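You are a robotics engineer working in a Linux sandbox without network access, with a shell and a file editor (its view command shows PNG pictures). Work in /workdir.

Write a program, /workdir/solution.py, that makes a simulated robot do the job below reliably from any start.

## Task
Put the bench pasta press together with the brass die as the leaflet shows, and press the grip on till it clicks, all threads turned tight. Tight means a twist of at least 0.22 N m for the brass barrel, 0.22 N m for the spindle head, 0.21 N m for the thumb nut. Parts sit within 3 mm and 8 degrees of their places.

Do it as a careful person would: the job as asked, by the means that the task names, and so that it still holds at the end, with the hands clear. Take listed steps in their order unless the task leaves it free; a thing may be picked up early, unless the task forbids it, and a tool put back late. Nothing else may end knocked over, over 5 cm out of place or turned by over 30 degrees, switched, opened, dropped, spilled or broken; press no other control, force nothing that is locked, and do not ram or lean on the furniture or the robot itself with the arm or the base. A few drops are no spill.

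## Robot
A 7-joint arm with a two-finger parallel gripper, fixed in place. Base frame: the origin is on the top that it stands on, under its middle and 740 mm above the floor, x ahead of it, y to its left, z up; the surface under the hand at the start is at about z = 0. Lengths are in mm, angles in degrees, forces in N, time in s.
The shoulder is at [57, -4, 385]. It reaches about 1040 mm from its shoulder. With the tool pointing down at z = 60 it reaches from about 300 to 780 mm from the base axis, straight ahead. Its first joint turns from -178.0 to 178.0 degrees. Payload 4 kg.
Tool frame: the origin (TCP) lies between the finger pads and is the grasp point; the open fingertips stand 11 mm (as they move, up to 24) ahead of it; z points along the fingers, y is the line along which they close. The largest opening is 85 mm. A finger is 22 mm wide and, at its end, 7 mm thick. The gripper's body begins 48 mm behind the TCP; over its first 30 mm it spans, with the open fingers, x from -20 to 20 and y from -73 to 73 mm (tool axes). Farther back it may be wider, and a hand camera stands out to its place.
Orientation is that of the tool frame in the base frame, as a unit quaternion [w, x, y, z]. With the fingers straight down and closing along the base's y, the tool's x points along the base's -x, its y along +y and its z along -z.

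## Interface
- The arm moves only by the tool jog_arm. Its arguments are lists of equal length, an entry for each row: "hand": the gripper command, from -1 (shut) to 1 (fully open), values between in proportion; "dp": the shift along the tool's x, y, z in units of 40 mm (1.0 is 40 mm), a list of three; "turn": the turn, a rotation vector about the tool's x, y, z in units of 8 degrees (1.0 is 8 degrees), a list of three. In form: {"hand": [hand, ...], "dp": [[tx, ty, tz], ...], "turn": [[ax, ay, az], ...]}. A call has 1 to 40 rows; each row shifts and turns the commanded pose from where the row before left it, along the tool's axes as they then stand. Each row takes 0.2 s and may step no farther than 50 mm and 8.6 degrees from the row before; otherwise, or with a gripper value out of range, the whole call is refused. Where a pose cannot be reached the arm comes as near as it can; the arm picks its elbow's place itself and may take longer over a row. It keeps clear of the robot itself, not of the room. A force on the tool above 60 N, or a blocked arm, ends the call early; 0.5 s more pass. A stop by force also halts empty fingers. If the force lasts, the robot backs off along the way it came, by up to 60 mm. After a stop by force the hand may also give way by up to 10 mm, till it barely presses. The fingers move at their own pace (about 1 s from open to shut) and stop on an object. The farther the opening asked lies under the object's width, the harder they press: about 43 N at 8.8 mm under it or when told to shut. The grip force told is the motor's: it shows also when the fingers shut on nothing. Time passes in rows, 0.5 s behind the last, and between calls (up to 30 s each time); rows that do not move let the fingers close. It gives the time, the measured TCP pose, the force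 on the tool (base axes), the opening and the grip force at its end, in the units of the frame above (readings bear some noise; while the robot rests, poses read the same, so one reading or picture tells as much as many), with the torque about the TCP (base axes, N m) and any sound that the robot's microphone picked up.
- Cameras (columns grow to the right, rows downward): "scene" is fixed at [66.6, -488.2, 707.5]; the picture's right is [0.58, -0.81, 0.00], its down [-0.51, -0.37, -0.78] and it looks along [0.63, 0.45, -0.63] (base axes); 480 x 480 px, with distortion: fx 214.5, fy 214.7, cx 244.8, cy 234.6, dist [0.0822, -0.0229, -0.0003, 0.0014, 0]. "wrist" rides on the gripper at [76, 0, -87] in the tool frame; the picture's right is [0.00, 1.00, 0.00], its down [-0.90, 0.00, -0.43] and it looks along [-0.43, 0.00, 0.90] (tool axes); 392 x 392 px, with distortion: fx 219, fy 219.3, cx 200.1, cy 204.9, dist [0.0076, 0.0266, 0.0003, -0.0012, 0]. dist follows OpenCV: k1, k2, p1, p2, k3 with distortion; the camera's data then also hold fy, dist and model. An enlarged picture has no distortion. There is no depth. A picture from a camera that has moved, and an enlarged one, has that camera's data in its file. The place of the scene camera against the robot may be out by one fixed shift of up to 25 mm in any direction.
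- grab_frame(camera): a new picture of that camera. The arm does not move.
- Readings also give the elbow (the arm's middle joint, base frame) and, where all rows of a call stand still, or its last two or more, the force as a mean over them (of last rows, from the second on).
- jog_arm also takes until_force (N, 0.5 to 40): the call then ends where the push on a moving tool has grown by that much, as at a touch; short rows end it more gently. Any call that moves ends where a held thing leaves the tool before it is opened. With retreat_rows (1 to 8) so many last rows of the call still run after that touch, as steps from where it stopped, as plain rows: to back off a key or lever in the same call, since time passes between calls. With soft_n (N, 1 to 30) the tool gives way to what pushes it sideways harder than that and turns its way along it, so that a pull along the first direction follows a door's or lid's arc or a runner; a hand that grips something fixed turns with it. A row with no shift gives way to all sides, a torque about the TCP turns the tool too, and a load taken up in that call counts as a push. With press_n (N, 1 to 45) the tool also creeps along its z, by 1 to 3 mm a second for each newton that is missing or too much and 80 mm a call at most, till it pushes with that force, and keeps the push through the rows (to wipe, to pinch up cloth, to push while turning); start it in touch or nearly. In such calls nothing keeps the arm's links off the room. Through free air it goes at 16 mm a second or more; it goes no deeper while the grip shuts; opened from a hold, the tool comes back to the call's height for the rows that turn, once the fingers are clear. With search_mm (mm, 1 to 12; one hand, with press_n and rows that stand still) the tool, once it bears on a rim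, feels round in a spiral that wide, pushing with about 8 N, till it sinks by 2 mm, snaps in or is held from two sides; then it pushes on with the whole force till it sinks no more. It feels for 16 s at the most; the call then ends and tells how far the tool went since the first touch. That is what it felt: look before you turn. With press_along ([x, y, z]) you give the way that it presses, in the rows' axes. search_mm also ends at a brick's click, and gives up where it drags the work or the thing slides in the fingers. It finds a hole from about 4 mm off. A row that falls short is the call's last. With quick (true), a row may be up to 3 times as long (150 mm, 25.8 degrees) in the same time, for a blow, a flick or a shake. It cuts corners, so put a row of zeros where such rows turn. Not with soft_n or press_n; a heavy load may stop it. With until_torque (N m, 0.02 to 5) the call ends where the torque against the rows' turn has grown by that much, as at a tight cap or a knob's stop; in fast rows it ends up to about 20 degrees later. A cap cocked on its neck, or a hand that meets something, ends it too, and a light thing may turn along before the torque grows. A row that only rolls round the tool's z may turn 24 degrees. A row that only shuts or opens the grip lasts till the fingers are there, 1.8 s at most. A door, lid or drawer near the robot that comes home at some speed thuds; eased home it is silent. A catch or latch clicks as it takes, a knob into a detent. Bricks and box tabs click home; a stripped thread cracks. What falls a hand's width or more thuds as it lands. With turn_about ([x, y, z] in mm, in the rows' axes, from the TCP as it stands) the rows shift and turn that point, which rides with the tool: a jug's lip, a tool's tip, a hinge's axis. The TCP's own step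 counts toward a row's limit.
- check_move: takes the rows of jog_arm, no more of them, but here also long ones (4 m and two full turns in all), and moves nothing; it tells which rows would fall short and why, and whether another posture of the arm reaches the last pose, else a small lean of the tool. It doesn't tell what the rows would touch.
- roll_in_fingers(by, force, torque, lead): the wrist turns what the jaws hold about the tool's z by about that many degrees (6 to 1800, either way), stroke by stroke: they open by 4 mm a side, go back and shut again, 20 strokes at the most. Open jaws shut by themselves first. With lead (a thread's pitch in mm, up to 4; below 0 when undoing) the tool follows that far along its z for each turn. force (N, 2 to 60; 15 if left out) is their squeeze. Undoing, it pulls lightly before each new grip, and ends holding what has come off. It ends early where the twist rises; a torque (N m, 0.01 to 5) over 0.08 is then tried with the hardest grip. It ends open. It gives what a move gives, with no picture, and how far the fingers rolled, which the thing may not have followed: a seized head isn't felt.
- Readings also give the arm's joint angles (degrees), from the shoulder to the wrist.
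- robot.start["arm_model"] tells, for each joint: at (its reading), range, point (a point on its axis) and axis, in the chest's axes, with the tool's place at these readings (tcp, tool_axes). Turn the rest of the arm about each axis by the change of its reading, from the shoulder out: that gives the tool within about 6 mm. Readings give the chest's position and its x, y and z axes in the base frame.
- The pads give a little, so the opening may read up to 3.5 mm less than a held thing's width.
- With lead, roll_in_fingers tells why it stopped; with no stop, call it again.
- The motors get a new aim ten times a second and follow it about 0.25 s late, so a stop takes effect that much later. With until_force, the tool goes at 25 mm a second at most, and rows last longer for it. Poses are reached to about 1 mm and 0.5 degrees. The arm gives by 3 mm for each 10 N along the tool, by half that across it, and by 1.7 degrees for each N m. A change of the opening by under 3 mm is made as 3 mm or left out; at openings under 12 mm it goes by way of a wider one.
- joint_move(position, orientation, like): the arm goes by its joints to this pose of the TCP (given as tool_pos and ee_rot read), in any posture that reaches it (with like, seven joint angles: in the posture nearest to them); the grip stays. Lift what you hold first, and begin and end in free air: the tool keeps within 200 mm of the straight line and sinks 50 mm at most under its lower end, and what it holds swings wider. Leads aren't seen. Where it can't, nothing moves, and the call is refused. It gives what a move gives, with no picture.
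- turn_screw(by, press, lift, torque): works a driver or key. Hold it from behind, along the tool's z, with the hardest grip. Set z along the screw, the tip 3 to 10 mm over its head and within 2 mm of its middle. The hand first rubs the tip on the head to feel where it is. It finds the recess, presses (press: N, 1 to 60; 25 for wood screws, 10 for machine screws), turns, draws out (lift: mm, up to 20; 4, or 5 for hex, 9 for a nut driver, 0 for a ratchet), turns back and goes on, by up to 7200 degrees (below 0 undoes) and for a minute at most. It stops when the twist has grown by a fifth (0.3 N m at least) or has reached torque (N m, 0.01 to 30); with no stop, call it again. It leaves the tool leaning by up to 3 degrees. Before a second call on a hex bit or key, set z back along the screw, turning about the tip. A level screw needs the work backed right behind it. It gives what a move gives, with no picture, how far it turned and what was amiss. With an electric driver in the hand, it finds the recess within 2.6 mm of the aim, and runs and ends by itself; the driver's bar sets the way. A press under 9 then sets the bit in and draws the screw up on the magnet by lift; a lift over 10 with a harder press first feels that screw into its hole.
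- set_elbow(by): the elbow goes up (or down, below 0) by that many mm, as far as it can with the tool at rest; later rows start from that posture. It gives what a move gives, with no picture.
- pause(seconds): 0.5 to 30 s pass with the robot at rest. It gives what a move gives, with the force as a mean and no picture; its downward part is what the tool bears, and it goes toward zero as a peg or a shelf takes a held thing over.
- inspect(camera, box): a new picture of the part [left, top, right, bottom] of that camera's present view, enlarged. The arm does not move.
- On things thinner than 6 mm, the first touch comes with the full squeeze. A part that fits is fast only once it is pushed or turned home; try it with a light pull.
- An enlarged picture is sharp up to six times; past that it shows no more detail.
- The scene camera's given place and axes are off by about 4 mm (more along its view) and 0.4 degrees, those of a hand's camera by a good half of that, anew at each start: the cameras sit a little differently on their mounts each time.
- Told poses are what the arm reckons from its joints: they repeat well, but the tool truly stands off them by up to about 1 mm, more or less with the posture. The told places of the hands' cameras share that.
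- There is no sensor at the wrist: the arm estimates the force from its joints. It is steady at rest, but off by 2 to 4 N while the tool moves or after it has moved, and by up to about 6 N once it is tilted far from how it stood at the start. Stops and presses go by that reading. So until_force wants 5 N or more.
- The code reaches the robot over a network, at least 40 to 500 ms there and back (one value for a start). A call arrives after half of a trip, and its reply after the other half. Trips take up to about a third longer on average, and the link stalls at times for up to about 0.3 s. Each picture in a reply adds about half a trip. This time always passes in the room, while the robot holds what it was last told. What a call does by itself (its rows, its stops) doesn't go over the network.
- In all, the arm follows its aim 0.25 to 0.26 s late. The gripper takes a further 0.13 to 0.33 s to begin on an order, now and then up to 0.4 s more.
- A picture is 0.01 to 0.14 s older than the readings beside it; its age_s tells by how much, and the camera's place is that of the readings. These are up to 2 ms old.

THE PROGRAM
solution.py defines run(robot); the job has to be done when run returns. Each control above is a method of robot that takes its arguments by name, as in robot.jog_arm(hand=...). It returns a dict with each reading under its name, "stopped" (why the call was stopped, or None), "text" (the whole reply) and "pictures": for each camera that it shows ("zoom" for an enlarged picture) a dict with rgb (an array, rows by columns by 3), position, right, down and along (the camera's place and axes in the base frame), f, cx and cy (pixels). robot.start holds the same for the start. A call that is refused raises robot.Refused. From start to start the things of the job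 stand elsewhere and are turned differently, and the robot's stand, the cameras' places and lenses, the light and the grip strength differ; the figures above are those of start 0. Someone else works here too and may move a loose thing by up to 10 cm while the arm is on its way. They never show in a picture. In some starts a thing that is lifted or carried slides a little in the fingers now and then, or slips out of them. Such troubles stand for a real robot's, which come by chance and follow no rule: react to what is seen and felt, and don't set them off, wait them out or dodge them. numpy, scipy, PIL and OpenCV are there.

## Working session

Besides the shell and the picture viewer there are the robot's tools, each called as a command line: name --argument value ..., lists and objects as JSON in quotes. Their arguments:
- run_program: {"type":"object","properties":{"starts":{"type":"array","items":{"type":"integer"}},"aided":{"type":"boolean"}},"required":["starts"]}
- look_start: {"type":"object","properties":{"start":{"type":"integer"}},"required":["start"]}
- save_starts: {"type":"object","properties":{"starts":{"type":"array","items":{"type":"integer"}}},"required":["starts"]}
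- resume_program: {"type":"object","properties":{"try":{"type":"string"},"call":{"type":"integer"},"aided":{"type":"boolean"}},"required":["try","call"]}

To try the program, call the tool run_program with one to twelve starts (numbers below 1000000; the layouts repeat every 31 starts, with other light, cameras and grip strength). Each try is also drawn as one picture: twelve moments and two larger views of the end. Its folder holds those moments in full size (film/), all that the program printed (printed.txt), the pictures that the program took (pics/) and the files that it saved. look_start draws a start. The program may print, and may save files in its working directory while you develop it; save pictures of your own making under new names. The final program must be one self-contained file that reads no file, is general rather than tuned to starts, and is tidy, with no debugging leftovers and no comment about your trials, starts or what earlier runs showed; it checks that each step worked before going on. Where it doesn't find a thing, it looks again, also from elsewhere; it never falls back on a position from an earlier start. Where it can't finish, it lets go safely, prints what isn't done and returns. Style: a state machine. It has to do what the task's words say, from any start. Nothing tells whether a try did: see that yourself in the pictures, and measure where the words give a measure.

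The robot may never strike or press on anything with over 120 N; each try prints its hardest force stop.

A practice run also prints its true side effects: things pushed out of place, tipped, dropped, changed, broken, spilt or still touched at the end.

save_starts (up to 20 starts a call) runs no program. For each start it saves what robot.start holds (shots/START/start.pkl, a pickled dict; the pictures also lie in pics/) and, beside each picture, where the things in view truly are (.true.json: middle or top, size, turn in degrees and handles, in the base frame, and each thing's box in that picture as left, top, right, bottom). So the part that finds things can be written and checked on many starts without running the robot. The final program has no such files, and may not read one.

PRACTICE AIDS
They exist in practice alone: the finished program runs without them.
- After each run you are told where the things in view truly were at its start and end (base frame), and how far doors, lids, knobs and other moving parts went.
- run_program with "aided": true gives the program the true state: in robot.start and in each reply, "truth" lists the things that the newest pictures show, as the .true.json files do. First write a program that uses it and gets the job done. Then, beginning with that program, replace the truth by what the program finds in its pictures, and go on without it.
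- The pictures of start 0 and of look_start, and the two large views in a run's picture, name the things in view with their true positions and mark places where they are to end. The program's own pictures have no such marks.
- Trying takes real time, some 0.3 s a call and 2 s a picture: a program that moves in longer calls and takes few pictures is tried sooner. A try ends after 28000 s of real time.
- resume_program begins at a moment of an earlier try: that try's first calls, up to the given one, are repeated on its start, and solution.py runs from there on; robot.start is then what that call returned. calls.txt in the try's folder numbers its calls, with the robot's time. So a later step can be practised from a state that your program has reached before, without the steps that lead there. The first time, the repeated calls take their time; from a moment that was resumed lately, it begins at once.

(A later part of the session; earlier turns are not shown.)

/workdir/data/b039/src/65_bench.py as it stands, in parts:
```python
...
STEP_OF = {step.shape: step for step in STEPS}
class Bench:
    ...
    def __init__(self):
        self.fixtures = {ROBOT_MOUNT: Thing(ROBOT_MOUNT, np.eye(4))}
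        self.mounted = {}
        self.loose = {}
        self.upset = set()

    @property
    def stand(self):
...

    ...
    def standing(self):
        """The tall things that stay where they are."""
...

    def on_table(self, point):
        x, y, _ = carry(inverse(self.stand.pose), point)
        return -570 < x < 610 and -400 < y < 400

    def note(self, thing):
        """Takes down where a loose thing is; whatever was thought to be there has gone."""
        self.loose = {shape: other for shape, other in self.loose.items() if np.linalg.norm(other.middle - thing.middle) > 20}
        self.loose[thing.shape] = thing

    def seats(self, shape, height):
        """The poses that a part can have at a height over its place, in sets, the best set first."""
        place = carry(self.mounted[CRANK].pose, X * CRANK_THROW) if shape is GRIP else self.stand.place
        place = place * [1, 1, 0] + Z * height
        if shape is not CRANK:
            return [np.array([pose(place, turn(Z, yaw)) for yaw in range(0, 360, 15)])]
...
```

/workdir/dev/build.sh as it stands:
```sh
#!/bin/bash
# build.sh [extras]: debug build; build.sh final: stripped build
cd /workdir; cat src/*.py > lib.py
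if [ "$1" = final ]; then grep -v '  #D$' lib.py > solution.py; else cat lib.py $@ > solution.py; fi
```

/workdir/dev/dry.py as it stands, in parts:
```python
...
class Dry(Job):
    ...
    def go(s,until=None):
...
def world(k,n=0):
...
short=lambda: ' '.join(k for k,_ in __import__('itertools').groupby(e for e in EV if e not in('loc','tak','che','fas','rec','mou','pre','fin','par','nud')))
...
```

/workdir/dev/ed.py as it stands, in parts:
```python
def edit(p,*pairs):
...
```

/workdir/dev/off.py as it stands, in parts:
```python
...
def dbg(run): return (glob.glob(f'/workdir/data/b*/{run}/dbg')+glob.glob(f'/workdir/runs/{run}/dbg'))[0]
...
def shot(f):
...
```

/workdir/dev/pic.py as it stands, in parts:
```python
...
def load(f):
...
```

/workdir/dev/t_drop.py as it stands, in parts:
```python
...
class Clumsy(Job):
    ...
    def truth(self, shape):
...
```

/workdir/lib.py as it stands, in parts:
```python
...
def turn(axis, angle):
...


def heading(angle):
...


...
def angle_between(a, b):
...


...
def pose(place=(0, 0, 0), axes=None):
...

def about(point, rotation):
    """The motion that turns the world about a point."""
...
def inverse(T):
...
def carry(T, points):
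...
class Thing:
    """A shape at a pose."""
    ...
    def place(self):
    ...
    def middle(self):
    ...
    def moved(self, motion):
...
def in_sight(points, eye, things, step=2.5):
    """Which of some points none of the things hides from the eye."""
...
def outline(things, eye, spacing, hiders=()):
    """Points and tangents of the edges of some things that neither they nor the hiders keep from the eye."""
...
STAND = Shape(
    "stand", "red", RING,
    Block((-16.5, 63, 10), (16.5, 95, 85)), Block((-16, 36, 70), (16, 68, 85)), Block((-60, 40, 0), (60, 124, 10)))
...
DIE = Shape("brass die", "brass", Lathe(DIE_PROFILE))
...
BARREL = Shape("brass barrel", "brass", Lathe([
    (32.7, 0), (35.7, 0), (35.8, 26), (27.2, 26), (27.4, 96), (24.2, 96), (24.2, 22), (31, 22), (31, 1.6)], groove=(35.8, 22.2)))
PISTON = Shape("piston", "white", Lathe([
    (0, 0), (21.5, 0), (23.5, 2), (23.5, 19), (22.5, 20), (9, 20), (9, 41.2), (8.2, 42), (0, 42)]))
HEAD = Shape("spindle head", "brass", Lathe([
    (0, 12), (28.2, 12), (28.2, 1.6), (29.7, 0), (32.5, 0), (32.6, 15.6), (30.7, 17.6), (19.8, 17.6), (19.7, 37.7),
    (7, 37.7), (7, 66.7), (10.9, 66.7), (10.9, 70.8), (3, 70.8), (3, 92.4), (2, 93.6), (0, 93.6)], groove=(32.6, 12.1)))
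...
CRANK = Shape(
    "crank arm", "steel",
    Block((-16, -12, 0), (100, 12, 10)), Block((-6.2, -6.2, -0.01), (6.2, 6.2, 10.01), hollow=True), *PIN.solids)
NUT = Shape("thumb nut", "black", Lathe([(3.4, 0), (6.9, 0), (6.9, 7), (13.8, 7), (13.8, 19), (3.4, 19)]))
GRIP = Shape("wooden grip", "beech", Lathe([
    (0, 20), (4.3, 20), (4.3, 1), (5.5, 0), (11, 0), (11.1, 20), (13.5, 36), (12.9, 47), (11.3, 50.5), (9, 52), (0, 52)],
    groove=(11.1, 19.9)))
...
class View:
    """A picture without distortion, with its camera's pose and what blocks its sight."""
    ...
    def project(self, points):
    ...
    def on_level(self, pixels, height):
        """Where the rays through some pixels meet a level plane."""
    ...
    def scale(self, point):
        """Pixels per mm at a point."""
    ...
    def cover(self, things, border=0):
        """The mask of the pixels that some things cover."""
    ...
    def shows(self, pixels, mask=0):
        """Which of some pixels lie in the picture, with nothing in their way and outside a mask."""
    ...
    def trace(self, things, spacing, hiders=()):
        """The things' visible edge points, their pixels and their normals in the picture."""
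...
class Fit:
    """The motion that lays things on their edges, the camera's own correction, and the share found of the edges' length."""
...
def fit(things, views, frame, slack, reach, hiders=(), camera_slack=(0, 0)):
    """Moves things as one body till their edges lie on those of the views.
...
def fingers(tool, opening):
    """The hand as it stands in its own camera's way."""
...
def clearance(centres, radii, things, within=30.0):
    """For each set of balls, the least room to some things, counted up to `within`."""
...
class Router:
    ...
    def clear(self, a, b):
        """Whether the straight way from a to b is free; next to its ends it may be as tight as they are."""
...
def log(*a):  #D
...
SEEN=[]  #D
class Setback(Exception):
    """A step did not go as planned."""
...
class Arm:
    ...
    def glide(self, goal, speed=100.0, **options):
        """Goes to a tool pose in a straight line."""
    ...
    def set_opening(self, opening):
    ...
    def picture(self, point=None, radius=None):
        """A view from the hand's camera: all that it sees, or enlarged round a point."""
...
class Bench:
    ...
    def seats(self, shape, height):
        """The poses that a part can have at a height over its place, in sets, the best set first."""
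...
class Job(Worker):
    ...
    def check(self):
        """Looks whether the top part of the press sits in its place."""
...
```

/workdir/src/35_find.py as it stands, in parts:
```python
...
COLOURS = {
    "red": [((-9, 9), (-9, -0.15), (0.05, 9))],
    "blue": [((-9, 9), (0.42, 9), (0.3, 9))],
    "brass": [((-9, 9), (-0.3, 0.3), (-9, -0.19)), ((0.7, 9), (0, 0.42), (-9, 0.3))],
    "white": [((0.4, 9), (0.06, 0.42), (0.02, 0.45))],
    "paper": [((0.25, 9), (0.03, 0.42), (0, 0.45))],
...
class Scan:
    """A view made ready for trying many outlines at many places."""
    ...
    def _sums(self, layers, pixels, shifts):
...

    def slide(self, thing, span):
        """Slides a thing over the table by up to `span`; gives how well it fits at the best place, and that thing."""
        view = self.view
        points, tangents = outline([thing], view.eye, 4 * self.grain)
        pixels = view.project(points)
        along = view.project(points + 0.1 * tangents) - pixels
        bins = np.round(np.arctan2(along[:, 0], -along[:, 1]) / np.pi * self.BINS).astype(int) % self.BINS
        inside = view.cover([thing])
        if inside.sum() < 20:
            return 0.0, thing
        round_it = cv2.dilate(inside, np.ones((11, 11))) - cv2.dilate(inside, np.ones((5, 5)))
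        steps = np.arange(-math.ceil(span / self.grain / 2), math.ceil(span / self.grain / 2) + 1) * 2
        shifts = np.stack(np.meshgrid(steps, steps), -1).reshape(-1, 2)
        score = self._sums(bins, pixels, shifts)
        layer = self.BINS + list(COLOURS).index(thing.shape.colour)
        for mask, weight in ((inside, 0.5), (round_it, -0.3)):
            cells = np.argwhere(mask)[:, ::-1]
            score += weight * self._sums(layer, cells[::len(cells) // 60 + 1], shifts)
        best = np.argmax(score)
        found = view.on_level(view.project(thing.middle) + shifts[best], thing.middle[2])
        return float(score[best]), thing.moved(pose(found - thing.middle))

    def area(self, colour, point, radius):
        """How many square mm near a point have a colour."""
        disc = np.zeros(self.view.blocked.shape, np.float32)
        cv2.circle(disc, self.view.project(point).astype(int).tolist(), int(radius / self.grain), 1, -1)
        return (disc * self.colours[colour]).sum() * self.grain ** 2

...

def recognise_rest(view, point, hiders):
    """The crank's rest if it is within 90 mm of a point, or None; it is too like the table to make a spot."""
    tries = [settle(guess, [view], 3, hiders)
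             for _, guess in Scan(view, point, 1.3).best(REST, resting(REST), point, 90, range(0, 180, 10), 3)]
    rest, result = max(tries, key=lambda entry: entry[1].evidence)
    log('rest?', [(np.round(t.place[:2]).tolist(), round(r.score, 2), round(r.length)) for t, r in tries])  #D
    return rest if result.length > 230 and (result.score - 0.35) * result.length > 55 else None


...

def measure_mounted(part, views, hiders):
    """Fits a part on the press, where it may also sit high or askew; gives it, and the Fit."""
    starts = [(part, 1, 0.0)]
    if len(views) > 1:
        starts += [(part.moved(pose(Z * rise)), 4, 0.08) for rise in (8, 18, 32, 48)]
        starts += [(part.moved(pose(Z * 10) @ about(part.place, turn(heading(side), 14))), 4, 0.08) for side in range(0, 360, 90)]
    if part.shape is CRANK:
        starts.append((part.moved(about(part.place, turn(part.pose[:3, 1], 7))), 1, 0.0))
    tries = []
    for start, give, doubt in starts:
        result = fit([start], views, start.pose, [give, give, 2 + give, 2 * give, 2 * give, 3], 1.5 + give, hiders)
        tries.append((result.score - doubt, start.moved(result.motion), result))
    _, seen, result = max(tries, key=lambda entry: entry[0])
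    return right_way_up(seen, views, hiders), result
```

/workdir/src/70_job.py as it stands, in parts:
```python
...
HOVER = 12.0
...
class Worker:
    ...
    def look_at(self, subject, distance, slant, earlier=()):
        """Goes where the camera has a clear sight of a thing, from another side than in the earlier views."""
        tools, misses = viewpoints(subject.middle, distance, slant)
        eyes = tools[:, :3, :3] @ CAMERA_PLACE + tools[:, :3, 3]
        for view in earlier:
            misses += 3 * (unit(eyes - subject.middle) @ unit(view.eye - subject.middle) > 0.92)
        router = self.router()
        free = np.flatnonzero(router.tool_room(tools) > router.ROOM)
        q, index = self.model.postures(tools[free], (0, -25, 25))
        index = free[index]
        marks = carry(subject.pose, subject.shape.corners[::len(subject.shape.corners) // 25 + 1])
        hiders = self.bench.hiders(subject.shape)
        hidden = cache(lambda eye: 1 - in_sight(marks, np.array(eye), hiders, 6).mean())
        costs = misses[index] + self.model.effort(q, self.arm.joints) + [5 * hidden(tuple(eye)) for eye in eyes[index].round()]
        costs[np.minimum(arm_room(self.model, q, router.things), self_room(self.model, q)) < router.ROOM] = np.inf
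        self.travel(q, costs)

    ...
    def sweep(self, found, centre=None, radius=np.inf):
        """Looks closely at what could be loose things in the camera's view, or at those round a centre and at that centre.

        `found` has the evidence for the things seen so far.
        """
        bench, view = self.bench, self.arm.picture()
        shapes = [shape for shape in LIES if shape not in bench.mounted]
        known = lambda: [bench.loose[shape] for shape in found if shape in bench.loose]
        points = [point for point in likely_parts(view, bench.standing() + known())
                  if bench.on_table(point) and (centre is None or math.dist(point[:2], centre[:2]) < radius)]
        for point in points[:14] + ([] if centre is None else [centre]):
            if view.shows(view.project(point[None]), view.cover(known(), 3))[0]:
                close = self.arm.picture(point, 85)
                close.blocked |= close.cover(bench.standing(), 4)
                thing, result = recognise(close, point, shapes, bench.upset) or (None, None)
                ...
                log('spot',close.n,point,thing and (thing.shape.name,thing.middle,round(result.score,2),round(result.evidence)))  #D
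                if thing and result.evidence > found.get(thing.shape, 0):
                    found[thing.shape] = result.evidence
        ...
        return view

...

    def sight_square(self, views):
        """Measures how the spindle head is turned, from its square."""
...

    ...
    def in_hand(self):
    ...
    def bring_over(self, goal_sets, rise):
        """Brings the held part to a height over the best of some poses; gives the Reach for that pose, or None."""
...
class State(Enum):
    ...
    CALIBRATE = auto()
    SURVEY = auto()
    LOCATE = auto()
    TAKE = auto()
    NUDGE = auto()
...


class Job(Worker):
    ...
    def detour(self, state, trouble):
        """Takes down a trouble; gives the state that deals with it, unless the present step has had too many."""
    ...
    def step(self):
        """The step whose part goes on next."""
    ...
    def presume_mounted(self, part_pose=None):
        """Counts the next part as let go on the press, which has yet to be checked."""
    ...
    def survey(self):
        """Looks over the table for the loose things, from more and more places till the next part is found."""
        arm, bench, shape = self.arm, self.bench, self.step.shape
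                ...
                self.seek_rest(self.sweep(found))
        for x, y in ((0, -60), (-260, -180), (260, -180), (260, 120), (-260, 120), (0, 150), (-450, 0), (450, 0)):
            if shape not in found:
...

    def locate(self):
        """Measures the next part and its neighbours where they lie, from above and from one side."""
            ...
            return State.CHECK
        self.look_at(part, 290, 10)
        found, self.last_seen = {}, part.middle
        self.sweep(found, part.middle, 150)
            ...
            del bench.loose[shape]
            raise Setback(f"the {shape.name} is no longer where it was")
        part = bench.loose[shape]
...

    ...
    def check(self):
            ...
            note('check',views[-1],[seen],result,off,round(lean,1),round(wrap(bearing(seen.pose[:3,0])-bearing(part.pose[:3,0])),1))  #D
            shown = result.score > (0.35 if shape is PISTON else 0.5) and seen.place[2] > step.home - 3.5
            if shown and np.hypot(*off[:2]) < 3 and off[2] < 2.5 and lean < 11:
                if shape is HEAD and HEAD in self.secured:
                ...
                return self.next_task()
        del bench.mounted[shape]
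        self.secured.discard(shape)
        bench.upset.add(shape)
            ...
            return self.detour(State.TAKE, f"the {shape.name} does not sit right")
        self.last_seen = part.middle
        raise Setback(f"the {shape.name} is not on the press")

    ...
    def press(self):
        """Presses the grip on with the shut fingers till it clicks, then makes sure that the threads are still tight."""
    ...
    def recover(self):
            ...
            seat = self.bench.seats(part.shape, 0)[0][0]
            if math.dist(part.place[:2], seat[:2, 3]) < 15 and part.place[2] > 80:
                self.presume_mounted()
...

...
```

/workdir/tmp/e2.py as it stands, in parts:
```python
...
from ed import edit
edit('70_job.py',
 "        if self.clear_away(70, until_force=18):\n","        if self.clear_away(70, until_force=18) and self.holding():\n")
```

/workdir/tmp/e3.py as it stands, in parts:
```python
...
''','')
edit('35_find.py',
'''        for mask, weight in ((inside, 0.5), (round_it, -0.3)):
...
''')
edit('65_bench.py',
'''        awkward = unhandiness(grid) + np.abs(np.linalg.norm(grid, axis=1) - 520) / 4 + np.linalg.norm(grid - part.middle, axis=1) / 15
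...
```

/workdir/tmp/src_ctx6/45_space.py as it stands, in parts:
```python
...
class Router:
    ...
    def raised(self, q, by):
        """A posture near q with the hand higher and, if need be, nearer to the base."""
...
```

```bash
cd /workdir && python - <<'E'
import sys; sys.path[:0]=['dev']
from ed import edit
edit('35_find.py',
("    def slide(self, thing, span):","    def area(self"),
'''    def likeness(self, thing, shifts):
        """How well a thing's edges and colour fit the picture at each of some shifts in pixels."""
        view = self.view
        points, tangents = outline([thing], view.eye, 4 * self.grain)
        pixels = view.project(points)
        along = view.project(points + 0.1 * tangents) - pixels
        bins = np.round(np.arctan2(along[:, 0], -along[:, 1]) / np.pi * self.BINS).astype(int) % self.BINS
        inside = view.cover([thing])
        round_it = cv2.dilate(inside, np.ones((11, 11))) - cv2.dilate(inside, np.ones((5, 5)))
        if min(inside.sum(), round_it.sum()) < 20:
            return np.zeros(len(shifts))
        score = self._sums(bins, pixels, shifts)
        layer = self.BINS + list(COLOURS).index(thing.shape.colour)
        for mask, weight in ((inside, 0.5), (round_it, -0.3)):
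            cells = np.argwhere(mask)[:, ::-1]
            score += weight * self._sums(layer, cells[::len(cells) // 60 + 1], shifts)
        return score

    def slide(self, thing, span):
        """Slides a thing over the table by up to `span`; gives how well it fits at the best place, and that thing."""
        steps = np.arange(-math.ceil(span / self.grain / 2), math.ceil(span / self.grain / 2) + 1) * 2
        shifts = np.stack(np.meshgrid(steps, steps), -1).reshape(-1, 2)
        score = self.likeness(thing, shifts)
        found = self.view.on_level(self.view.project(thing.middle) + shifts[np.argmax(score)], thing.middle[2])
        return float(score.max()), thing.moved(pose(found - thing.middle))

''',
"def recognise_rest(view",
'''def recognise_perched(shape, views, point, stack):
    """A part that lies on the press in any way with its middle near a point, with its Fit; or None."""
    for view in views:
        _, pixels, _ = view.trace(stack, 1 / view.scale(point))
        for pixel in np.round(pixels).astype(int).tolist():
            cv2.circle(view.blocked, pixel, round(1.2 * view.scale(point)), 1, -1)
    scans = [Scan(view, point, 1.3) for view in views]

    def best_near(things, span, step, keep):
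        offsets, tried = np.mgrid[(slice(-span, span + 1, step),) * 3].reshape(3, -1).T, []
        for thing in things:
            likeness = 0
            for scan in scans:
                shifts = np.round((scan.view.project(thing.middle + offsets) - scan.view.project(thing.middle)) / 2).astype(int)
                _, first, back = np.unique(shifts @ [1, 10000], return_index=True, return_inverse=True)
                likeness = likeness + scan.likeness(thing, 2 * shifts[first])[back] / len(scans)
            tried.append((likeness.max(), thing.moved(pose(offsets[np.argmax(likeness)]))))
        return sorted(tried, key=lambda entry: -entry[0])[:keep]

    turns = [turn(Z, side) @ turn(Y, tilt) @ turn(Z, spin)
             for tilt in np.arange(0, 181, 22.5) for side in np.linspace(0, 360, 1 + round(15 * heading(tilt)[1]), endpoint=False)
             for spin in range(0, 360 if shape is CRANK else 1, 20)]
    guesses = best_near([Thing(shape, pose(point - axes @ shape.middle, axes)) for axes in turns], 48, 4, 30)
    found = []
    for likeness, guess in best_near([guess for _, guess in guesses], 12, 2, 10):
        for reach in (6, 3):
            result = fit([guess], views, pose(guess.middle), [4, 4, 4, 8, 8, 8], reach, stack)
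            guess = guess.moved(result.motion)
        room = clearance(carry(guess.pose, shape.corners)[None], 0.0, stack)[0]
        log('perch',round(likeness,2),round(result.score,2),round(result.length),round(room,1),guess.middle-point,round(angle_between(guess.axis,Z)))  #D
        if result.score > 0.5 and -3 < room < 6:
            found.append((guess, result))
    return max(found, key=lambda entry: entry[1].evidence, default=None)


def recognise_rest(view''')
edit('65_bench.py',
"        self.upset = set()\n","        self.upset = set()\n        self.missed = []\n",
("    def on_table(self, point):","    def note(self"),
'''    def on_table(self, point):
        x, y, _ = carry(inverse(self.stand.pose), point)
        return -600 < x < 620 and -415 < y < 420

    def table_marks(self):
        """Points spread over the free parts of the table."""
        grid = carry(self.stand.pose, np.array([(x, y, 15.0) for x in range(-560, 601, 60) for y in range(-390, 391, 60)]))
        return grid[clearance(grid[:, None], 0.0, self.standing()) > 10]

    def deceptive(self, thing):
        """Whether a thing was twice not found at a place where it had seemed to be."""
        return sum(other.shape is thing.shape and math.dist(other.middle, thing.middle) < 25 for other in self.missed) > 1

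''')
edit('70_job.py',
"[5 * hidden(tuple(eye))","[9 * hidden(tuple(eye))",
"if thing and result.evidence > found.get(thing.shape, 0):","if thing and result.evidence > found.get(thing.shape, 0) and not bench.deceptive(thing):",
"    def sight_square(self, views):",
'''    def sight_perched(self, part):
        """Looks from three sides for a part that may lie on the press in any way; gives it, or None."""
        stack, views = [thing for thing in self.bench.stack if thing is not part], []
        part.pose[2, 3] = STEP_OF[part.shape].entry
        point = part.place + Z * min(part.shape.middle[2], 30)
        for _ in range(3):
            self.look_at(part, 240, 38, views)
            views.append(self.arm.picture(point, part.shape.radius + 55))
        for v in views: note('perchview',v,[part],Fit(None,None),point,v.truth.get(part.shape.name,{}).get('centre'),v.truth.get(part.shape.name,{}).get('tilt'))  #D
        seen, result = recognise_perched(part.shape, views, point, stack) or (None, None)
        if seen: note('perched',views[-1],[seen],result,seen.middle,round(angle_between(seen.axis,Z)))  #D
        return seen

    def sight_square(self, views):''',
"    SURVEY = auto()\n","    SURVEY = auto()\n    SEARCH = auto()\n",
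'"""Looks over the table for the loose things, from more and more places till the next part is found."""',
'"""Looks for the next part where it was last seen, or else for all loose things from over the stand."""',
("        for x, y in ((0, -60), (-260, -180)","    def locate(self):"),
'''        return State.LOCATE if shape in found else State.SEARCH

    def search(self):
        """Looks for a lost part under the ring, then on each piece of the table that the camera has not yet had in plain view."""
        bench, shape = self.bench, self.step.shape
        bench.upset.add(shape)
        unseen, found = bench.table_marks(), {}
        spot, distance, slant = bench.stand.place, 260, 50
        for _ in range(16):
            with suppress(Setback):
                self.look_at(Thing(shape, pose(spot * [1, 1, 0])), distance, slant)
            view = self.sweep(found, spot)
            if shape in found:
                return State.LOCATE
            mask = view.cover(bench.standing())
            plain = np.all([view.shows(view.project(unseen + 30 * way), mask) for way in (X, Y, -X, -Y)], axis=0)
            plain &= np.linalg.norm(unseen - view.eye, axis=1) < 650
            unseen = unseen[~plain & (np.linalg.norm(unseen - spot, axis=1) > 70)]
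            log('unseen',len(unseen),carry(inverse(bench.stand.pose),spot))  #D
            if not len(unseen):
                break
            neighbours = np.sum(np.linalg.norm(unseen - unseen[:, None], axis=2) < 200, axis=1)
            spot = unseen[np.argmax(neighbours - np.linalg.norm(unseen - bench.stand.place, axis=1) / 25)]
            distance, slant = 380, 12 * (1 + self.detours % 3)
        bench.missed.clear()
        self.presume_mounted()
        raise Setback(f"the {shape.name} is nowhere on the table")

''',
("        self.look_at(part, 290, 10)\n","            raise Setback(f\"the {shape.name} is no longer"),
'''        found, views, self.last_seen = {}, [], part.middle
        for slant in (10, 35):
            if shape not in found:
                self.look_at(part, 290, slant, views)
                views.append(self.sweep(found, part.middle, 150))
        if shape not in found:
            bench.missed.append(part)
            bench.loose.pop(shape, None)
''',
("        del bench.mounted[shape]\n","        self.last_seen = part.middle\n"),
'''        if not (shown and result.score > 0.5):
            seen = self.sight_perched(part)
        del bench.mounted[shape]
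        self.secured.discard(shape)
        bench.upset.add(shape)
        if seen:
            bench.loose[shape], self.checked = seen, True
            return self.detour(State.TAKE, f"the {shape.name} does not sit right")
''',
"math.dist(part.place[:2], seat[:2, 3]) < 15 and","math.dist(part.place[:2], seat[:2, 3]) < 50 and",
)
E
grep -n "def sweep" -A8 src/70_job.py | head -12; grep -n "def check" -A42 src/70_job.py | tail -16; cat > tmp/pc.py <<'E'
import sys; sys.path[:0]=['/workdir/dev']
from off import *
rows=[]
for f in sorted(glob.glob('/workdir/data/b*/*/dbg/*_check.pkl')):
    d=pickle.load(open(f,'rb'))
    if d['things'][0][0]!='piston': continue
    d=shot(f); v=d['view']; S=[t for t in d['world'] if t.shape is STAND][0]
    t=Thing(PISTON,pose(S.place+Z*112)); B=Thing(BARREL,pose(S.place+Z*90))
    pts=np.array([S.place+heading(a)*r+Z*(154 if r<8 else 132) for a in range(0,360,20) for r in (3,6,13,18)])
    pts=pts[in_sight(pts,v.eye,[B])]; px=v.project(pts); px=px[v.shows(px)].astype(int)
    if len(px)<10: continue
    c=np.log(v.rgb[px[:,1],px[:,0]].astype(float)+8); m=np.median(c,0)
    rows.append((round(m[1]-m[2],2),round(m[0]-m[1],2),round(m.mean(),1),len(px),f.split('/')[-3],f.split('/')[-1][:3],round(d['things'][0].place[2])))
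rows.sort(); print(len(rows)); print(np.percentile([r[0] for r in rows],[0,10,25,50,60,70,75,80,90,100]))
import itertools
for k,g in itertools.groupby(rows,key=lambda r:round(r[0]*10)):
    g=list(g); print(k/10,len(g),sorted(set(r[4] for r in g))[:7])
E
dev/build.sh; python tmp/pc.py
```

```text
97:    def sweep(self, found, centre=None, radius=np.inf):
98-        """Looks closely at what could be loose things in the camera's view, or at those round a centre and at that centre.
99-
100-        `found` has the evidence for the things seen so far.
101-        """
102-        bench, view = self.bench, self.arm.picture()
103-        shapes = [shape for shape in LIES if shape not in bench.mounted]
104-        known = lambda: [bench.loose[shape] for shape in found if shape in bench.loose]
105-        points = [point for point in likely_parts(view, bench.standing() + known())
588-        if not (shown and result.score > 0.5):
589-            seen = self.sight_perched(part)
590-        del bench.mounted[shape]
591-        self.secured.discard(shape)
592-        bench.upset.add(shape)
593-        if seen:
594-            bench.loose[shape], self.checked = seen, True
595-            return self.detour(State.TAKE, f"the {shape.name} does not sit right")
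596-        self.last_seen = part.middle
597-        raise Setback(f"the {shape.name} is not on the press")
598-
599-    def sight_crank(self):
600-        """Measures which way the crank points; the nut holds it level, but it has some play on its square."""
601-        crank = self.bench.mounted[CRANK]
602-        crank.pose[:3, :3] = axes_from(Z, crank.pose[:3, 0])
603-        view = self.picture_of(crank)
173
[-0.   0.   0.1  0.1  0.1  0.1  0.1  0.1  0.6  1.5]
0.0 62 ['032_start31', '032_start33', '032_start37', '032_start38', '032_start39', '032_start41', '033_start43']
0.1 81 ['032_start34', '032_start40', '032_start42', '032_start49', '033_start47', '033_start48', '033_start50']
0.2 8 ['032_start35', '034_start84', '036_start139', '036_start140', '039_start156', '039_start163']
0.5 1 ['042_start20']
0.6 7 ['042_start28']
1.2 1 ['042_start28']
1.3 6 ['042_start28']
1.4 4 ['042_start28']
1.5 3 ['042_start28']
```

```bash
cd /workdir && python - <<'E'
import sys; sys.path[:0]=['dev']
from ed import edit
edit('70_job.py',
("    def sight_perched(self, part):","    def sight_square(self, views):"),
'''    def sight_perched(self, part):
        """Looks from three sides for a part that was meant to be mounted; takes it down as loose if it lies on the press."""
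        bench, shape, views = self.bench, part.shape, []
        bench.loose[shape] = raised = part.moved(pose(Z * (STEP_OF[shape].entry - part.place[2])))
        point = raised.place + Z * min(shape.middle[2], 30)
        for _ in range(3):
            self.look_at(raised, 240, 38, views)
            views.append(self.arm.picture(point, shape.radius + 55))
        for v in views: note('perchview',v,[part],Fit(None,None),point,v.truth.get(part.shape.name,{}).get('centre'),v.truth.get(part.shape.name,{}).get('tilt'))  #D
        del bench.loose[shape]
        if seen := recognise_perched(shape, views, point, bench.stack):
            bench.loose[shape] = seen
            note('perched',views[-1],[seen],Fit(None,None),seen.middle,round(angle_between(seen.axis,Z)))  #D

''',
("        if not (shown and result.score > 0.5):\n","        self.last_seen = part.middle\n"),
'''        del bench.mounted[shape]
        self.secured.discard(shape)
        bench.upset.add(shape)
        if shown and result.score > 0.5:
            bench.loose[shape] = seen
        else:
            self.sight_perched(part)
        if shape in bench.loose:
            self.checked = True
            return self.detour(State.TAKE, f"the {shape.name} does not sit right")
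''',
"""            shown = result.score > (0.35 if shape is PISTON else 0.5) and seen.place[2] > step.home - 3.5
""",
"""            clear = result.score > 0.35 and shows_white(seen, views[-1], bench.stack[:-1]) if shape is PISTON else result.score > 0.5
            shown = clear and seen.place[2] > step.home - 3.5
""")
edit('35_find.py',
'"""A part that lies on the press in any way with its middle near a point, with its Fit; or None."""',
'"""A part that lies on the press in any way with its middle near a point, or None; the edges of the press are left out."""',
"""            found.append((guess, result))
    return max(found, key=lambda entry: entry[1].evidence, default=None)


def recognise_rest""",
"""            found.append((result.evidence, guess))
    return max(found, key=lambda entry: entry[0], default=(0, None))[1]


def recognise_rest""",
"def measure_mounted(",
'''def shows_white(piston, view, hiders):
    """Whether a view has the piston's colour at its top, where an empty barrel would show brass."""
    points = carry(piston.pose, np.array([heading(side) * r + Z * z for side in range(0, 360, 20) for r, z in ((5, 42), (15, 20))]))
    pixels = view.project(points[in_sight(points, view.eye, hiders)])
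    columns, rows = np.round(pixels[view.shows(pixels)]).astype(int).T
    _, green, blue = view.rgb[rows, columns].T + 8.0
    return np.sum(green < 1.5 * blue) > len(rows) / 2


def measure_mounted(''')
E
cat > dev/t_perch.py <<'E'


import zlib
DROPS = 2
class Clumsy(Job):
    PATIENCE = 8
    def __init__(self, robot):
        super().__init__(robot)
        self.dropped = Counter(); self.rng = np.random.default_rng(zlib.crc32(robot.start['pictures']['wrist']['rgb'].tobytes()))
    def truth(self, shape):
        t = getattr(SEEN[-1], 'truth', {}).get(shape.name)
        return t and (t['centre'], 'tilt', t['tilt'])
    def take(self):
        p = self.bench.loose[self.step.shape]
        log('TRUE', p.shape.name, self.truth(p.shape), 'est', p.middle, round(angle_between(p.axis, Z)))
        return super().take()
    def mount(self):
        shape = self.held.shape
        if self.dropped[shape] >= DROPS: return super().mount()
        step, rng = self.step, self.rng; rise = step.entry + HOVER - step.rest
        reach = self.bring_over(self.bench.seats(shape, step.rest), rise)
        if reach is None: return super().mount()
        self.dropped[shape] += 1
        size = {DIE: 12, BARREL: 10, PISTON: 10, HEAD: 10, CRANK: 4, NUT: 4, GRIP: 3}[shape]
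        tool = self.arm.aim; part = self.held.moved(tool)
        motion = pose(heading(rng.uniform(0, 360)) * rng.uniform(0.25, 1) * size + Z * 4) @ about(part.place, turn(heading(rng.uniform(0, 360)), rng.uniform(0, 12)))
        self.arm.glide(motion @ tool, 25, until_force=8)
        if rng.random() < 0.6: self.arm.glide(pose(-Z * 14) @ self.arm.aim, 15, until_force=6)
        log('DROP', shape.name, self.in_hand.middle, round(angle_between(self.in_hand.axis, Z)))
        self.arm.set_opening(self.held_width + 8)
        self.setbacks[len(self.secured)] = 0
        raise Setback('DROP')
def run(robot):
    global print
    import builtins; say = builtins.print; print = lambda *a, **k: say(*a, **k) if k or isinstance(a[0], str) else None
    Clumsy(robot).run()
E
dev/build.sh; cat > tmp/pc2.py <<'E'
import sys; sys.path[:0]=['/workdir/dev']
from off import *
c=Counter()
for f in sorted(glob.glob('/workdir/data/b*/*/dbg/*_check.pkl')):
    d=pickle.load(open(f,'rb'))
    if d['things'][0][0]!='piston': continue
    d=shot(f); v=d['view']; hid=[t for t in d['world'] if t.shape in (STAND,BARREL,DIE)]
    w=bool(shows_white(d['things'][0],v,hid)); run=f.split('/')[-3]
    c[(w,run if (not w or run[:3]=='042') else '')]+=1
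print(c)
# perched on existing (cropped) views
for run,ns in (('042_start9',(220,223)),('042_start20',(388,390)),('042_start28',(350,354))):
    ds=[shot(glob.glob(f'{dbg(run)}/{n}_check.pkl')[0]) for n in ns]; st=[t for t in ds[0]['world'] if t.shape in (STAND,BARREL,DIE)]
    lib.log=print if run[-1]!='8' else lambda *a:None; t0=time.time(); p=recognise_perched(PISTON,[d['view'] for d in ds],st[0].place+Z*207,st); print(run,p and (p.middle,angle_between(p.axis,Z)),time.time()-t0)
E
python tmp/pc2.py
```

```text
Counter({(True, ''): 94, (True, '042_start20'): 21, (False, '042_start28'): 21, (True, '042_start9'): 21, (True, '042_start30'): 6, (True, '042_start12'): 3, (True, '042_start17'): 3, (True, '042_start14'): 2, (True, '042_start7'): 2})
perch 0.42 0.13 152 17.7 [-3.6 22.  26.6] 56
perch 0.42 0.0 0 30.0 [-6. -2. 32.] 158
perch 0.42 0.0 0 30.0 [-6.  2. 40.] 135
perch 0.41 0.0 0 30.0 [12.  8. 36.] 90
perch 0.41 0.0 0 30.0 [ 4. -8. 38.] 67
perch 0.41 0.24 135 30.0 [ 3.2 16.4 35.2] 101
perch 0.41 0.0 0 30.0 [-10.   2.  46.] 112
perch 0.41 0.0 0 30.0 [ 2.  4. 42.] 68
perch 0.41 0.0 0 30.0 [ 2.  8. 40.] 68
perch 0.4 0.0 0 30.0 [-4.  6. 40.] 135
042_start9 None 1.7840750217437744
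perch 0.45 0.66 450 0.4 [ -9.3   3.  -11.2] 81
perch 0.44 0.15 385 1.1 [-10.2 -15.1  -8.2] 126
perch 0.44 0.13 269 -1.3 [10.2 -1.1 -7.8] 133
perch 0.44 0.66 449 0.4 [ -9.3   3.1 -11.1] 81
perch 0.44 0.17 326 5.0 [-5.5 -4.1  9.3] 34
perch 0.44 0.21 205 25.5 [-5.8 -2.1 22.6] 131
perch 0.44 0.22 301 8.0 [0.4 0.9 0.9] 127
perch 0.43 0.66 448 0.7 [ -9.3   3.1 -11.2] 81
perch 0.43 0.07 235 -1.6 [ -4.6   5.9 -19.8] 147
perch 0.43 0.24 466 -1.6 [ -0.2  -2.1 -10.9] 14
042_start20 (array([338. ,   9.6, 195.9]), 80.82808758125802) 3.271414041519165
042_start28 None 2.2039852142333984
```

```bash
cd /workdir && cat > tmp/sm.py <<'E'
import sys; sys.path[:0]=['/workdir/dev']
from dry import *
import dry
src=open('/workdir/dev/t_perch.py').read().replace('class Clumsy(Job)','class Clumsy(Dry)').replace('super().__init__(robot)','super().__init__(robot)').replace("zlib.crc32(robot.start['pictures']['wrist']['rgb'].tobytes())",'1')
lib.SEEN.append(None)
exec(src); dry.Dry=Clumsy
j=world(4); print(j.go(BARREL),short())
# search + perched path
j=world(7,2); rgb=np.full((392,392,3),120,'u1')
def pic(*a):
    v=View(rgb,219.,(196,196),j.arm.tool@j.arm.mount); v.blocked=v.cover([fingers(j.arm.tool,85)],3); v.n=0; v.truth={}; return v
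j.arm.picture=pic; j.sweep=lambda f,*a: pic(); del j.bench.loose[PISTON]; lib.log=lambda *a: builtins.print(*a) if a[0]=='unseen' else None
t0=time.time()
try: j.search()
except Setback as e: print(e,time.time()-t0)
lib.measure_mounted=lambda p,v,h:(p,Fit(None,None,0.1,100))
try: j.check()
except Setback as e: print(e,time.time()-t0)
E
python tmp/sm.py
```

```text
Traceback (most recent call last):
  File "/workdir/tmp/sm.py", line 7, in <module>
    j=world(4); print(j.go(BARREL),short())
                      ~~~~^^^^^^^^
  File "/workdir/dev/dry.py", line 56, in go
    try: st=getattr(s,st.name.lower())()
            ~~~~~~~~~~~~~~~~~~~~~~~~~~^^
  File "<string>", line 15, in take
  File "/workdir/lib.py", line 1085, in log
    with open('log.txt','a') as f: print(*a,file=f)  #D
                                   ~~~~~^^^^^^^^^^^
TypeError: <lambda>() got an unexpected keyword argument 'file'
```

```bash
cd /workdir && rm -f log.txt; sed -i 's/^exec(src)/log=lib.log; exec(src)/' tmp/sm.py; python tmp/sm.py
```

```text
True [M1.8/0/0] !DROP [M2.4/31/70] !DROP
unseen 222 [-0.  0. -0.]
unseen 166 [-200. -210.   15.]
unseen 146 [-140.  210.   15.]
unseen 118 [-20. 270.  15.]
unseen 84 [400.  90.  15.]
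unseen 53 [-440. -150.   15.]
unseen 35 [-380.  270.   15.]
unseen 32 [-80. 150.  15.]
unseen 31 [-80.  30.  15.]
unseen 29 [ 40. 210.  15.]
unseen 25 [280. -90.  15.]
unseen 23 [-260.  210.   15.]
unseen 22 [160. 210.  15.]
unseen 20 [-200.  270.   15.]
unseen 17 [ -20. -390.   15.]
unseen 7 [520. 330.  15.]
the piston is nowhere on the table 3.977132797241211
```

```bash
cd /workdir && python - <<'E'
import sys; sys.path[:0]=['dev']
from ed import edit
edit('65_bench.py',
'"""Points spread over the free parts of the table."""','"""Points spread over those parts of the table that have nothing on them or over them."""',
"grid[clearance(grid[:, None], 0.0, self.standing()) > 10]","grid[clearance(grid[:, None] + Z * np.arange(0, 300, 30)[:, None], 0.0, self.standing()) > 20]")
E
dev/build.sh; python tmp/sm.py | tr '\n' ';'; dev/build.sh dev/t_perch.py
```

```text
True [M1.8/0/0] !DROP [M2.4/31/70] !DROP;unseen 202 [-0.  0. -0.];unseen 146 [-200. -210.   15.];unseen 104 [-380.  150.   15.];unseen 66 [400. -30.  15.];unseen 48 [160. 270.  15.];unseen 41 [-80.  30.  15.];unseen 39 [160. -90.  15.];unseen 37 [-140.  150.   15.];unseen 25 [-440. -270.   15.];unseen 21 [-20. 330.  15.];unseen 11 [400. 330.  15.];unseen 8 [ -20. -390.   15.];unseen 7 [ 160. -390.   15.];unseen 3 [-260.  390.   15.];unseen 1 [ 520. -390.   15.];unseen 0 [ 580. -330.   15.];the piston is nowhere on the table 5.6006739139556885;
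```

run_program --starts '[21,1,9,20,28,2,5,13,16,23,26,29]' --aided true

```text
start 21: the program ran to its end; ended at 1795 s after 680 calls; force stops 0; side effects: bp crank was dropped, not set down; picture: runs/043_start21/film.png
truly, at the start (base frame, mm): brass die middle [393.0, -65.0, 9.0], turned 158.0 degrees; piston middle [430.0, 101.0, 21.0], turned 45.0 degrees; crank arm middle [686.0, -413.0, 14.0], turned -149.0 degrees; brass barrel middle [224.0, -146.0, 33.0], turned -143.0 degrees; spindle head middle [565.0, -107.0, 19.0], turned 58.0 degrees; thumb nut middle [663.0, -312.0, 10.0], turned 43.0 degrees; wooden grip middle [459.0, -309.0, 13.0], turned 91.0 degrees; leaflet middle [551.0, 205.0, 133.0], turned -40.0 degrees; crank rest middle [571.0, -266.0, 6.0], turned -45.0 degrees
truly, at the end (base frame, mm): crank arm middle [893.0, -417.0, 14.0], turned -68.0 degrees; brass barrel middle [488.0, -64.0, 138.0], turned 25.0 degrees; spindle head middle [488.0, -64.0, 220.0], turned -85.0 degrees; thumb nut middle [663.0, -312.0, 10.0], turned 43.0 degrees; wooden grip middle [459.0, -309.0, 13.0], turned 91.0 degrees; crank rest middle [571.0, -266.0, 6.0], turned -45.0 degrees
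Not done: crank arm, thumb nut, wooden grip; the crank arm can't be reached.

start 1: the program ran to its end; ended at 1791 s after 887 calls; force stops 0; side effects: bp nut on the floor; bp crank was dropped, not set down; picture: runs/043_start1/film.png
truly, at the start (base frame, mm): brass die middle [282.0, 270.0, 9.0], turned -134.0 degrees; piston middle [148.0, 403.0, 21.0], turned -80.0 degrees; crank arm middle [541.0, 183.0, 14.0], turned -12.0 degrees; brass barrel middle [354.0, 92.0, 33.0], turned -157.0 degrees; spindle head middle [495.0, 321.0, 19.0], turned 27.0 degrees; thumb nut middle [641.0, 144.0, 10.0], turned -93.0 degrees; wooden grip middle [750.0, 199.0, 13.0], turned 145.0 degrees; leaflet middle [370.0, 574.0, 133.0], turned -4.0 degrees; blue die middle [120.0, 210.0, 9.0], turned 0.0 degrees
truly, at the end (base frame, mm): crank arm middle [428.0, 280.0, 254.0], turned -28.0 degrees; brass barrel middle [390.0, 300.0, 138.0], turned 121.0 degrees; spindle head middle [390.0, 300.0, 220.0], turned -28.0 degrees; wooden grip middle [750.0, 199.0, 13.0], turned 145.0 degrees; leaflet middle [370.0, 574.0, 133.0], turned -4.0 degrees
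Not done: thumb nut, wooden grip; the thumb nut is no longer where it was.

start 9: the program ran to its end; ended at 2255 s after 803 calls; force stops 0; side effects: bp head was dropped, not set down; bp crank was dropped, not set down; picture: runs/043_start9/film.png
truly, at the start (base frame, mm): brass die middle [254.0, 367.0, 9.0], turned 159.0 degrees; piston middle [244.0, 197.0, 21.0], turned -134.0 degrees; crank arm middle [647.0, 315.0, 23.0], turned 172.0 degrees; brass barrel middle [358.0, 39.0, 33.0], turned 120.0 degrees; spindle head middle [487.0, 254.0, 19.0], turned -174.0 degrees; thumb nut middle [350.0, 258.0, 10.0], turned 49.0 degrees; wooden grip middle [753.0, 279.0, 13.0], turned 140.0 degrees; leaflet middle [489.0, 555.0, 133.0], turned -11.0 degrees; crank rest middle [603.0, 299.0, 6.0], turned -38.0 degrees
truly, at the end (base frame, mm): crank arm middle [425.0, 323.0, 258.0], turned 33.0 degrees; brass barrel middle [390.0, 300.0, 138.0], turned 104.0 degrees; spindle head middle [390.0, 300.0, 220.0], turned -56.0 degrees; thumb nut middle [390.0, 300.0, 264.0], turned -118.0 degrees; wooden grip middle [464.0, 347.0, 280.0], turned 120.0 degrees; crank rest middle [603.0, 299.0, 6.0], turned -38.0 degrees; leaflet middle [489.0, 559.0, 133.0], turned -10.0 degrees
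The press is together: its threads are tight and the grip has clicked on.

start 20: the program ran to its end; ended at 2117 s after 752 calls; force stops 0; side effects: none; picture: runs/043_start20/film.png
truly, at the start (base frame, mm): brass die middle [385.0, -47.0, 9.0], turned -157.0 degrees; piston middle [320.0, 234.0, 21.0], turned 6.0 degrees; crank arm middle [528.0, 2.0, 14.0], turned 111.0 degrees; brass barrel middle [120.0, 293.0, 33.0], turned 145.0 degrees; spindle head middle [665.0, -75.0, 19.0], turned -105.0 degrees; thumb nut middle [534.0, -102.0, 10.0], turned -50.0 degrees; wooden grip middle [622.0, -315.0, 13.0], turned 17.0 degrees; leaflet middle [550.0, 225.0, 133.0], turned -45.0 degrees; crank rest middle [429.0, -196.0, 6.0], turned -45.0 degrees
truly, at the end (base frame, mm): crank arm middle [385.0, -9.0, 258.0], turned -24.0 degrees; brass barrel middle [346.0, 7.0, 138.0], turned -26.0 degrees; spindle head middle [346.0, 7.0, 220.0], turned -113.0 degrees; thumb nut middle [346.0, 7.0, 264.0], turned -155.0 degrees; wooden grip middle [427.0, -28.0, 280.0], turned -168.0 degrees; leaflet middle [550.0, 225.0, 133.0], turned -45.0 degrees
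The press is together: its threads are tight and the grip has clicked on.

start 28: the program ran to its end; ended at 2035 s after 720 calls; force stops 0; side effects: bp crank was dropped, not set down; picture: runs/043_start28/film.png
truly, at the start (base frame, mm): brass die middle [153.0, 304.0, 9.0], turned 19.0 degrees; piston middle [18.0, 345.0, 21.0], turned -2.0 degrees; crank arm middle [498.0, 311.0, 14.0], turned 171.0 degrees; brass barrel middle [329.0, 186.0, 33.0], turned -78.0 degrees; spindle head middle [647.0, 232.0, 19.0], turned -143.0 degrees; thumb nut middle [563.0, 251.0, 10.0], turned 7.0 degrees; wooden grip middle [438.0, 106.0, 13.0], turned 20.0 degrees; leaflet middle [302.0, 593.0, 133.0], turned 3.0 degrees
truly, at the end (base frame, mm): crank arm middle [326.0, 321.0, 258.0], turned 30.0 degrees; brass barrel middle [290.0, 300.0, 138.0], turned 140.0 degrees; spindle head middle [290.0, 300.0, 220.0], turned -59.0 degrees; thumb nut middle [290.0, 300.0, 264.0], turned 3.0 degrees; wooden grip middle [366.0, 344.0, 280.0], turned -56.0 degrees; leaflet middle [302.0, 593.0, 133.0], turned 3.0 degrees
The press is together: its threads are tight and the grip has clicked on.

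start 2: the program ran to its end; ended at 2610 s after 1252 calls; force stops 0; side effects: bp grip on the floor; bp head was dropped, not set down; bp crank was dropped, not set down; picture: runs/043_start2/film.png
truly, at the start (base frame, mm): brass die middle [250.0, 256.0, 9.0], turned 158.0 degrees; piston middle [87.0, 347.0, 21.0], turned 13.0 degrees; crank arm middle [643.0, 146.0, 26.0], turned 145.0 degrees; brass barrel middle [510.0, 308.0, 33.0], turned 147.0 degrees; spindle head middle [477.0, 105.0, 19.0], turned -86.0 degrees; thumb nut middle [674.0, 281.0, 10.0], turned 123.0 degrees; wooden grip middle [613.0, 420.0, 13.0], turned 147.0 degrees; leaflet middle [336.0, 533.0, 133.0], turned 7.0 degrees; blue die middle [120.0, 160.0, 9.0], turned 0.0 degrees; crank rest middle [633.0, 166.0, 6.0], turned -31.0 degrees
truly, at the end (base frame, mm): crank arm middle [419.0, 220.0, 258.0], turned -46.0 degrees; brass barrel middle [390.0, 250.0, 138.0], turned -56.0 degrees; spindle head middle [390.0, 250.0, 220.0], turned 45.0 degrees; thumb nut middle [390.0, 250.0, 264.0], turned 174.0 degrees
Not done: wooden grip; the wooden grip is not on the press.

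start 5: the program ran to its end; ended at 2324 s after 883 calls; force stops 0; side effects: bp crank was dropped, not set down; bp head was dropped, not set down; picture: runs/043_start5/film.png
truly, at the start (base frame, mm): brass die middle [167.0, 306.0, 9.0], turned -32.0 degrees; piston middle [339.0, 240.0, 21.0], turned 122.0 degrees; crank arm middle [602.0, 118.0, 14.0], turned 36.0 degrees; brass barrel middle [79.0, 508.0, 33.0], turned -111.0 degrees; spindle head middle [789.0, 307.0, 19.0], turned -1.0 degrees; thumb nut middle [457.0, 260.0, 10.0], turned 121.0 degrees; wooden grip middle [533.0, 338.0, 13.0], turned 85.0 degrees; leaflet middle [477.0, 583.0, 133.0], turned -5.0 degrees; blue die middle [120.0, 210.0, 9.0], turned 0.0 degrees
truly, at the end (base frame, mm): crank arm middle [431.0, 293.0, 258.0], turned -9.0 degrees; brass barrel middle [390.0, 300.0, 138.0], turned 174.0 degrees; spindle head middle [390.0, 300.0, 220.0], turned 172.0 degrees; thumb nut middle [390.0, 300.0, 264.0], turned -137.0 degrees; wooden grip middle [477.0, 286.0, 280.0], turned 134.0 degrees; crank rest middle [611.0, 203.0, 6.0], turned -1.0 degrees
The press is together: its threads are tight and the grip has clicked on.

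start 13: the program ran to its end; ended at 1828 s after 712 calls; force stops 0; side effects: bp crank was dropped, not set down; picture: runs/043_start13/film.png
truly, at the start (base frame, mm): brass die middle [340.0, 154.0, 9.0], turned 4.0 degrees; piston middle [220.0, 204.0, 21.0], turned 0.0 degrees; crank arm middle [624.0, 235.0, 14.0], turned 166.0 degrees; brass barrel middle [317.0, 6.0, 33.0], turned 68.0 degrees; spindle head middle [679.0, 358.0, 19.0], turned -154.0 degrees; thumb nut middle [499.0, 161.0, 10.0], turned 174.0 degrees; wooden grip middle [761.0, 161.0, 13.0], turned 89.0 degrees; crank rest middle [592.0, 115.0, 6.0], turned 0.0 degrees; leaflet middle [394.0, 507.0, 133.0], turned 2.0 degrees
truly, at the end (base frame, mm): crank arm middle [423.0, 225.0, 258.0], turned 36.0 degrees; brass barrel middle [390.0, 200.0, 138.0], turned -57.0 degrees; spindle head middle [390.0, 200.0, 220.0], turned 127.0 degrees; thumb nut middle [390.0, 200.0, 264.0], turned -171.0 degrees; wooden grip middle [460.0, 252.0, 280.0], turned -23.0 degrees; leaflet middle [391.0, 537.0, 133.0], turned 3.0 degrees
The press is together: its threads are tight and the grip has clicked on.

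start 16: the program ran to its end; ended at 1664 s after 773 calls; force stops 0; side effects: bp head is still touched; bp head was dropped, not set down; picture: runs/043_start16/film.png
truly, at the start (base frame, mm): brass die middle [303.0, 49.0, 9.0], turned 124.0 degrees; piston middle [193.0, 328.0, 21.0], turned -47.0 degrees; crank arm middle [480.0, 175.0, 14.0], turned 107.0 degrees; brass barrel middle [257.0, 174.0, 33.0], turned -12.0 degrees; spindle head middle [659.0, 260.0, 19.0], turned 5.0 degrees; thumb nut middle [650.0, -33.0, 10.0], turned -155.0 degrees; wooden grip middle [484.0, 350.0, 13.0], turned 71.0 degrees; crank rest middle [592.0, 115.0, 6.0], turned 0.0 degrees
truly, at the end (base frame, mm): piston middle [391.0, 200.0, 133.0], turned -171.0 degrees; crank arm middle [480.0, 175.0, 14.0], turned 107.0 degrees; brass barrel middle [390.0, 200.0, 138.0], turned 171.0 degrees; spindle head middle [125.0, 86.0, 30.0], turned 109.0 degrees; thumb nut middle [650.0, -33.0, 10.0], turned -155.0 degrees; wooden grip middle [484.0, 350.0, 13.0], turned 71.0 degrees; leaflet middle [333.0, 510.0, 133.0], turned 2.0 degrees
Not done: spindle head, crank arm, thumb nut, wooden grip; the spindle head is not on the press.

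start 23: the program ran to its end; ended at 2320 s after 1123 calls; force stops 0; side effects: bp nut on the floor; bp crank was dropped, not set down; picture: runs/043_start23/film.png
truly, at the start (base frame, mm): brass die middle [301.0, 169.0, 9.0], turned 127.0 degrees; piston middle [332.0, -209.0, 21.0], turned -99.0 degrees; crank arm middle [423.0, -149.0, 14.0], turned 41.0 degrees; brass barrel middle [385.0, 12.0, 33.0], turned 105.0 degrees; spindle head middle [553.0, -389.0, 19.0], turned 59.0 degrees; thumb nut middle [421.0, -240.0, 10.0], turned -145.0 degrees; wooden grip middle [648.0, -323.0, 13.0], turned 161.0 degrees; leaflet middle [606.0, 174.0, 133.0], turned -36.0 degrees
truly, at the end (base frame, mm): crank arm middle [531.0, -65.0, 254.0], turned -2.0 degrees; brass barrel middle [488.0, -64.0, 138.0], turned -107.0 degrees; spindle head middle [488.0, -64.0, 220.0], turned -92.0 degrees; wooden grip middle [648.0, -323.0, 13.0], turned 161.0 degrees; crank rest middle [571.0, -266.0, 6.0], turned -45.0 degrees
Not done: thumb nut, wooden grip; the thumb nut is nowhere on the table.

start 26: the program ran to its end; ended at 1956 s after 786 calls; force stops 0; side effects: none; picture: runs/043_start26/film.png
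truly, at the start (base frame, mm): brass die middle [382.0, 140.0, 9.0], turned -9.0 degrees; piston middle [195.0, 358.0, 21.0], turned -57.0 degrees; crank arm middle [670.0, 94.0, 14.0], turned 179.0 degrees; brass barrel middle [230.0, 174.0, 33.0], turned -33.0 degrees; spindle head middle [732.0, 290.0, 19.0], turned 10.0 degrees; thumb nut middle [571.0, 271.0, 10.0], turned -22.0 degrees; wooden grip middle [486.0, 292.0, 13.0], turned -99.0 degrees; crank rest middle [542.0, 165.0, 6.0], turned 0.0 degrees
truly, at the end (base frame, mm): crank arm middle [369.0, 220.0, 258.0], turned -46.0 degrees; brass barrel middle [340.0, 250.0, 138.0], turned 122.0 degrees; spindle head middle [340.0, 250.0, 220.0], turned 135.0 degrees; thumb nut middle [340.0, 250.0, 264.0], turned 76.0 degrees; wooden grip middle [401.0, 187.0, 280.0], turned 115.0 degrees; crank rest middle [545.0, 163.0, 6.0], turned 1.0 degrees
The press is together: its threads are tight and the grip has clicked on.

start 29: the program ran to its end; ended at 2174 s after 846 calls; force stops 0; side effects: bp crank was dropped, not set down; picture: runs/043_start29/film.png
truly, at the start (base frame, mm): brass die middle [705.0, -260.0, 9.0], turned 6.0 degrees; piston middle [422.0, -126.0, 21.0], turned -153.0 degrees; crank arm middle [417.0, 19.0, 21.0], turned -109.0 degrees; brass barrel middle [619.0, -368.0, 33.0], turned 100.0 degrees; spindle head middle [554.0, -290.0, 19.0], turned -104.0 degrees; thumb nut middle [630.0, -125.0, 10.0], turned -10.0 degrees; wooden grip middle [466.0, 137.0, 13.0], turned 155.0 degrees; crank rest middle [408.0, 19.0, 6.0], turned 162.0 degrees
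truly, at the end (base frame, mm): crank arm middle [478.0, -185.0, 258.0], turned 125.0 degrees; brass barrel middle [502.0, -219.0, 138.0], turned 103.0 degrees; spindle head middle [502.0, -219.0, 220.0], turned 36.0 degrees; thumb nut middle [502.0, -219.0, 264.0], turned 166.0 degrees; wooden grip middle [452.0, -147.0, 280.0], turned 69.0 degrees; leaflet middle [288.0, -391.0, 133.0], turned 134.0 degrees
The press is together: its threads are tight and the grip has clicked on.
```

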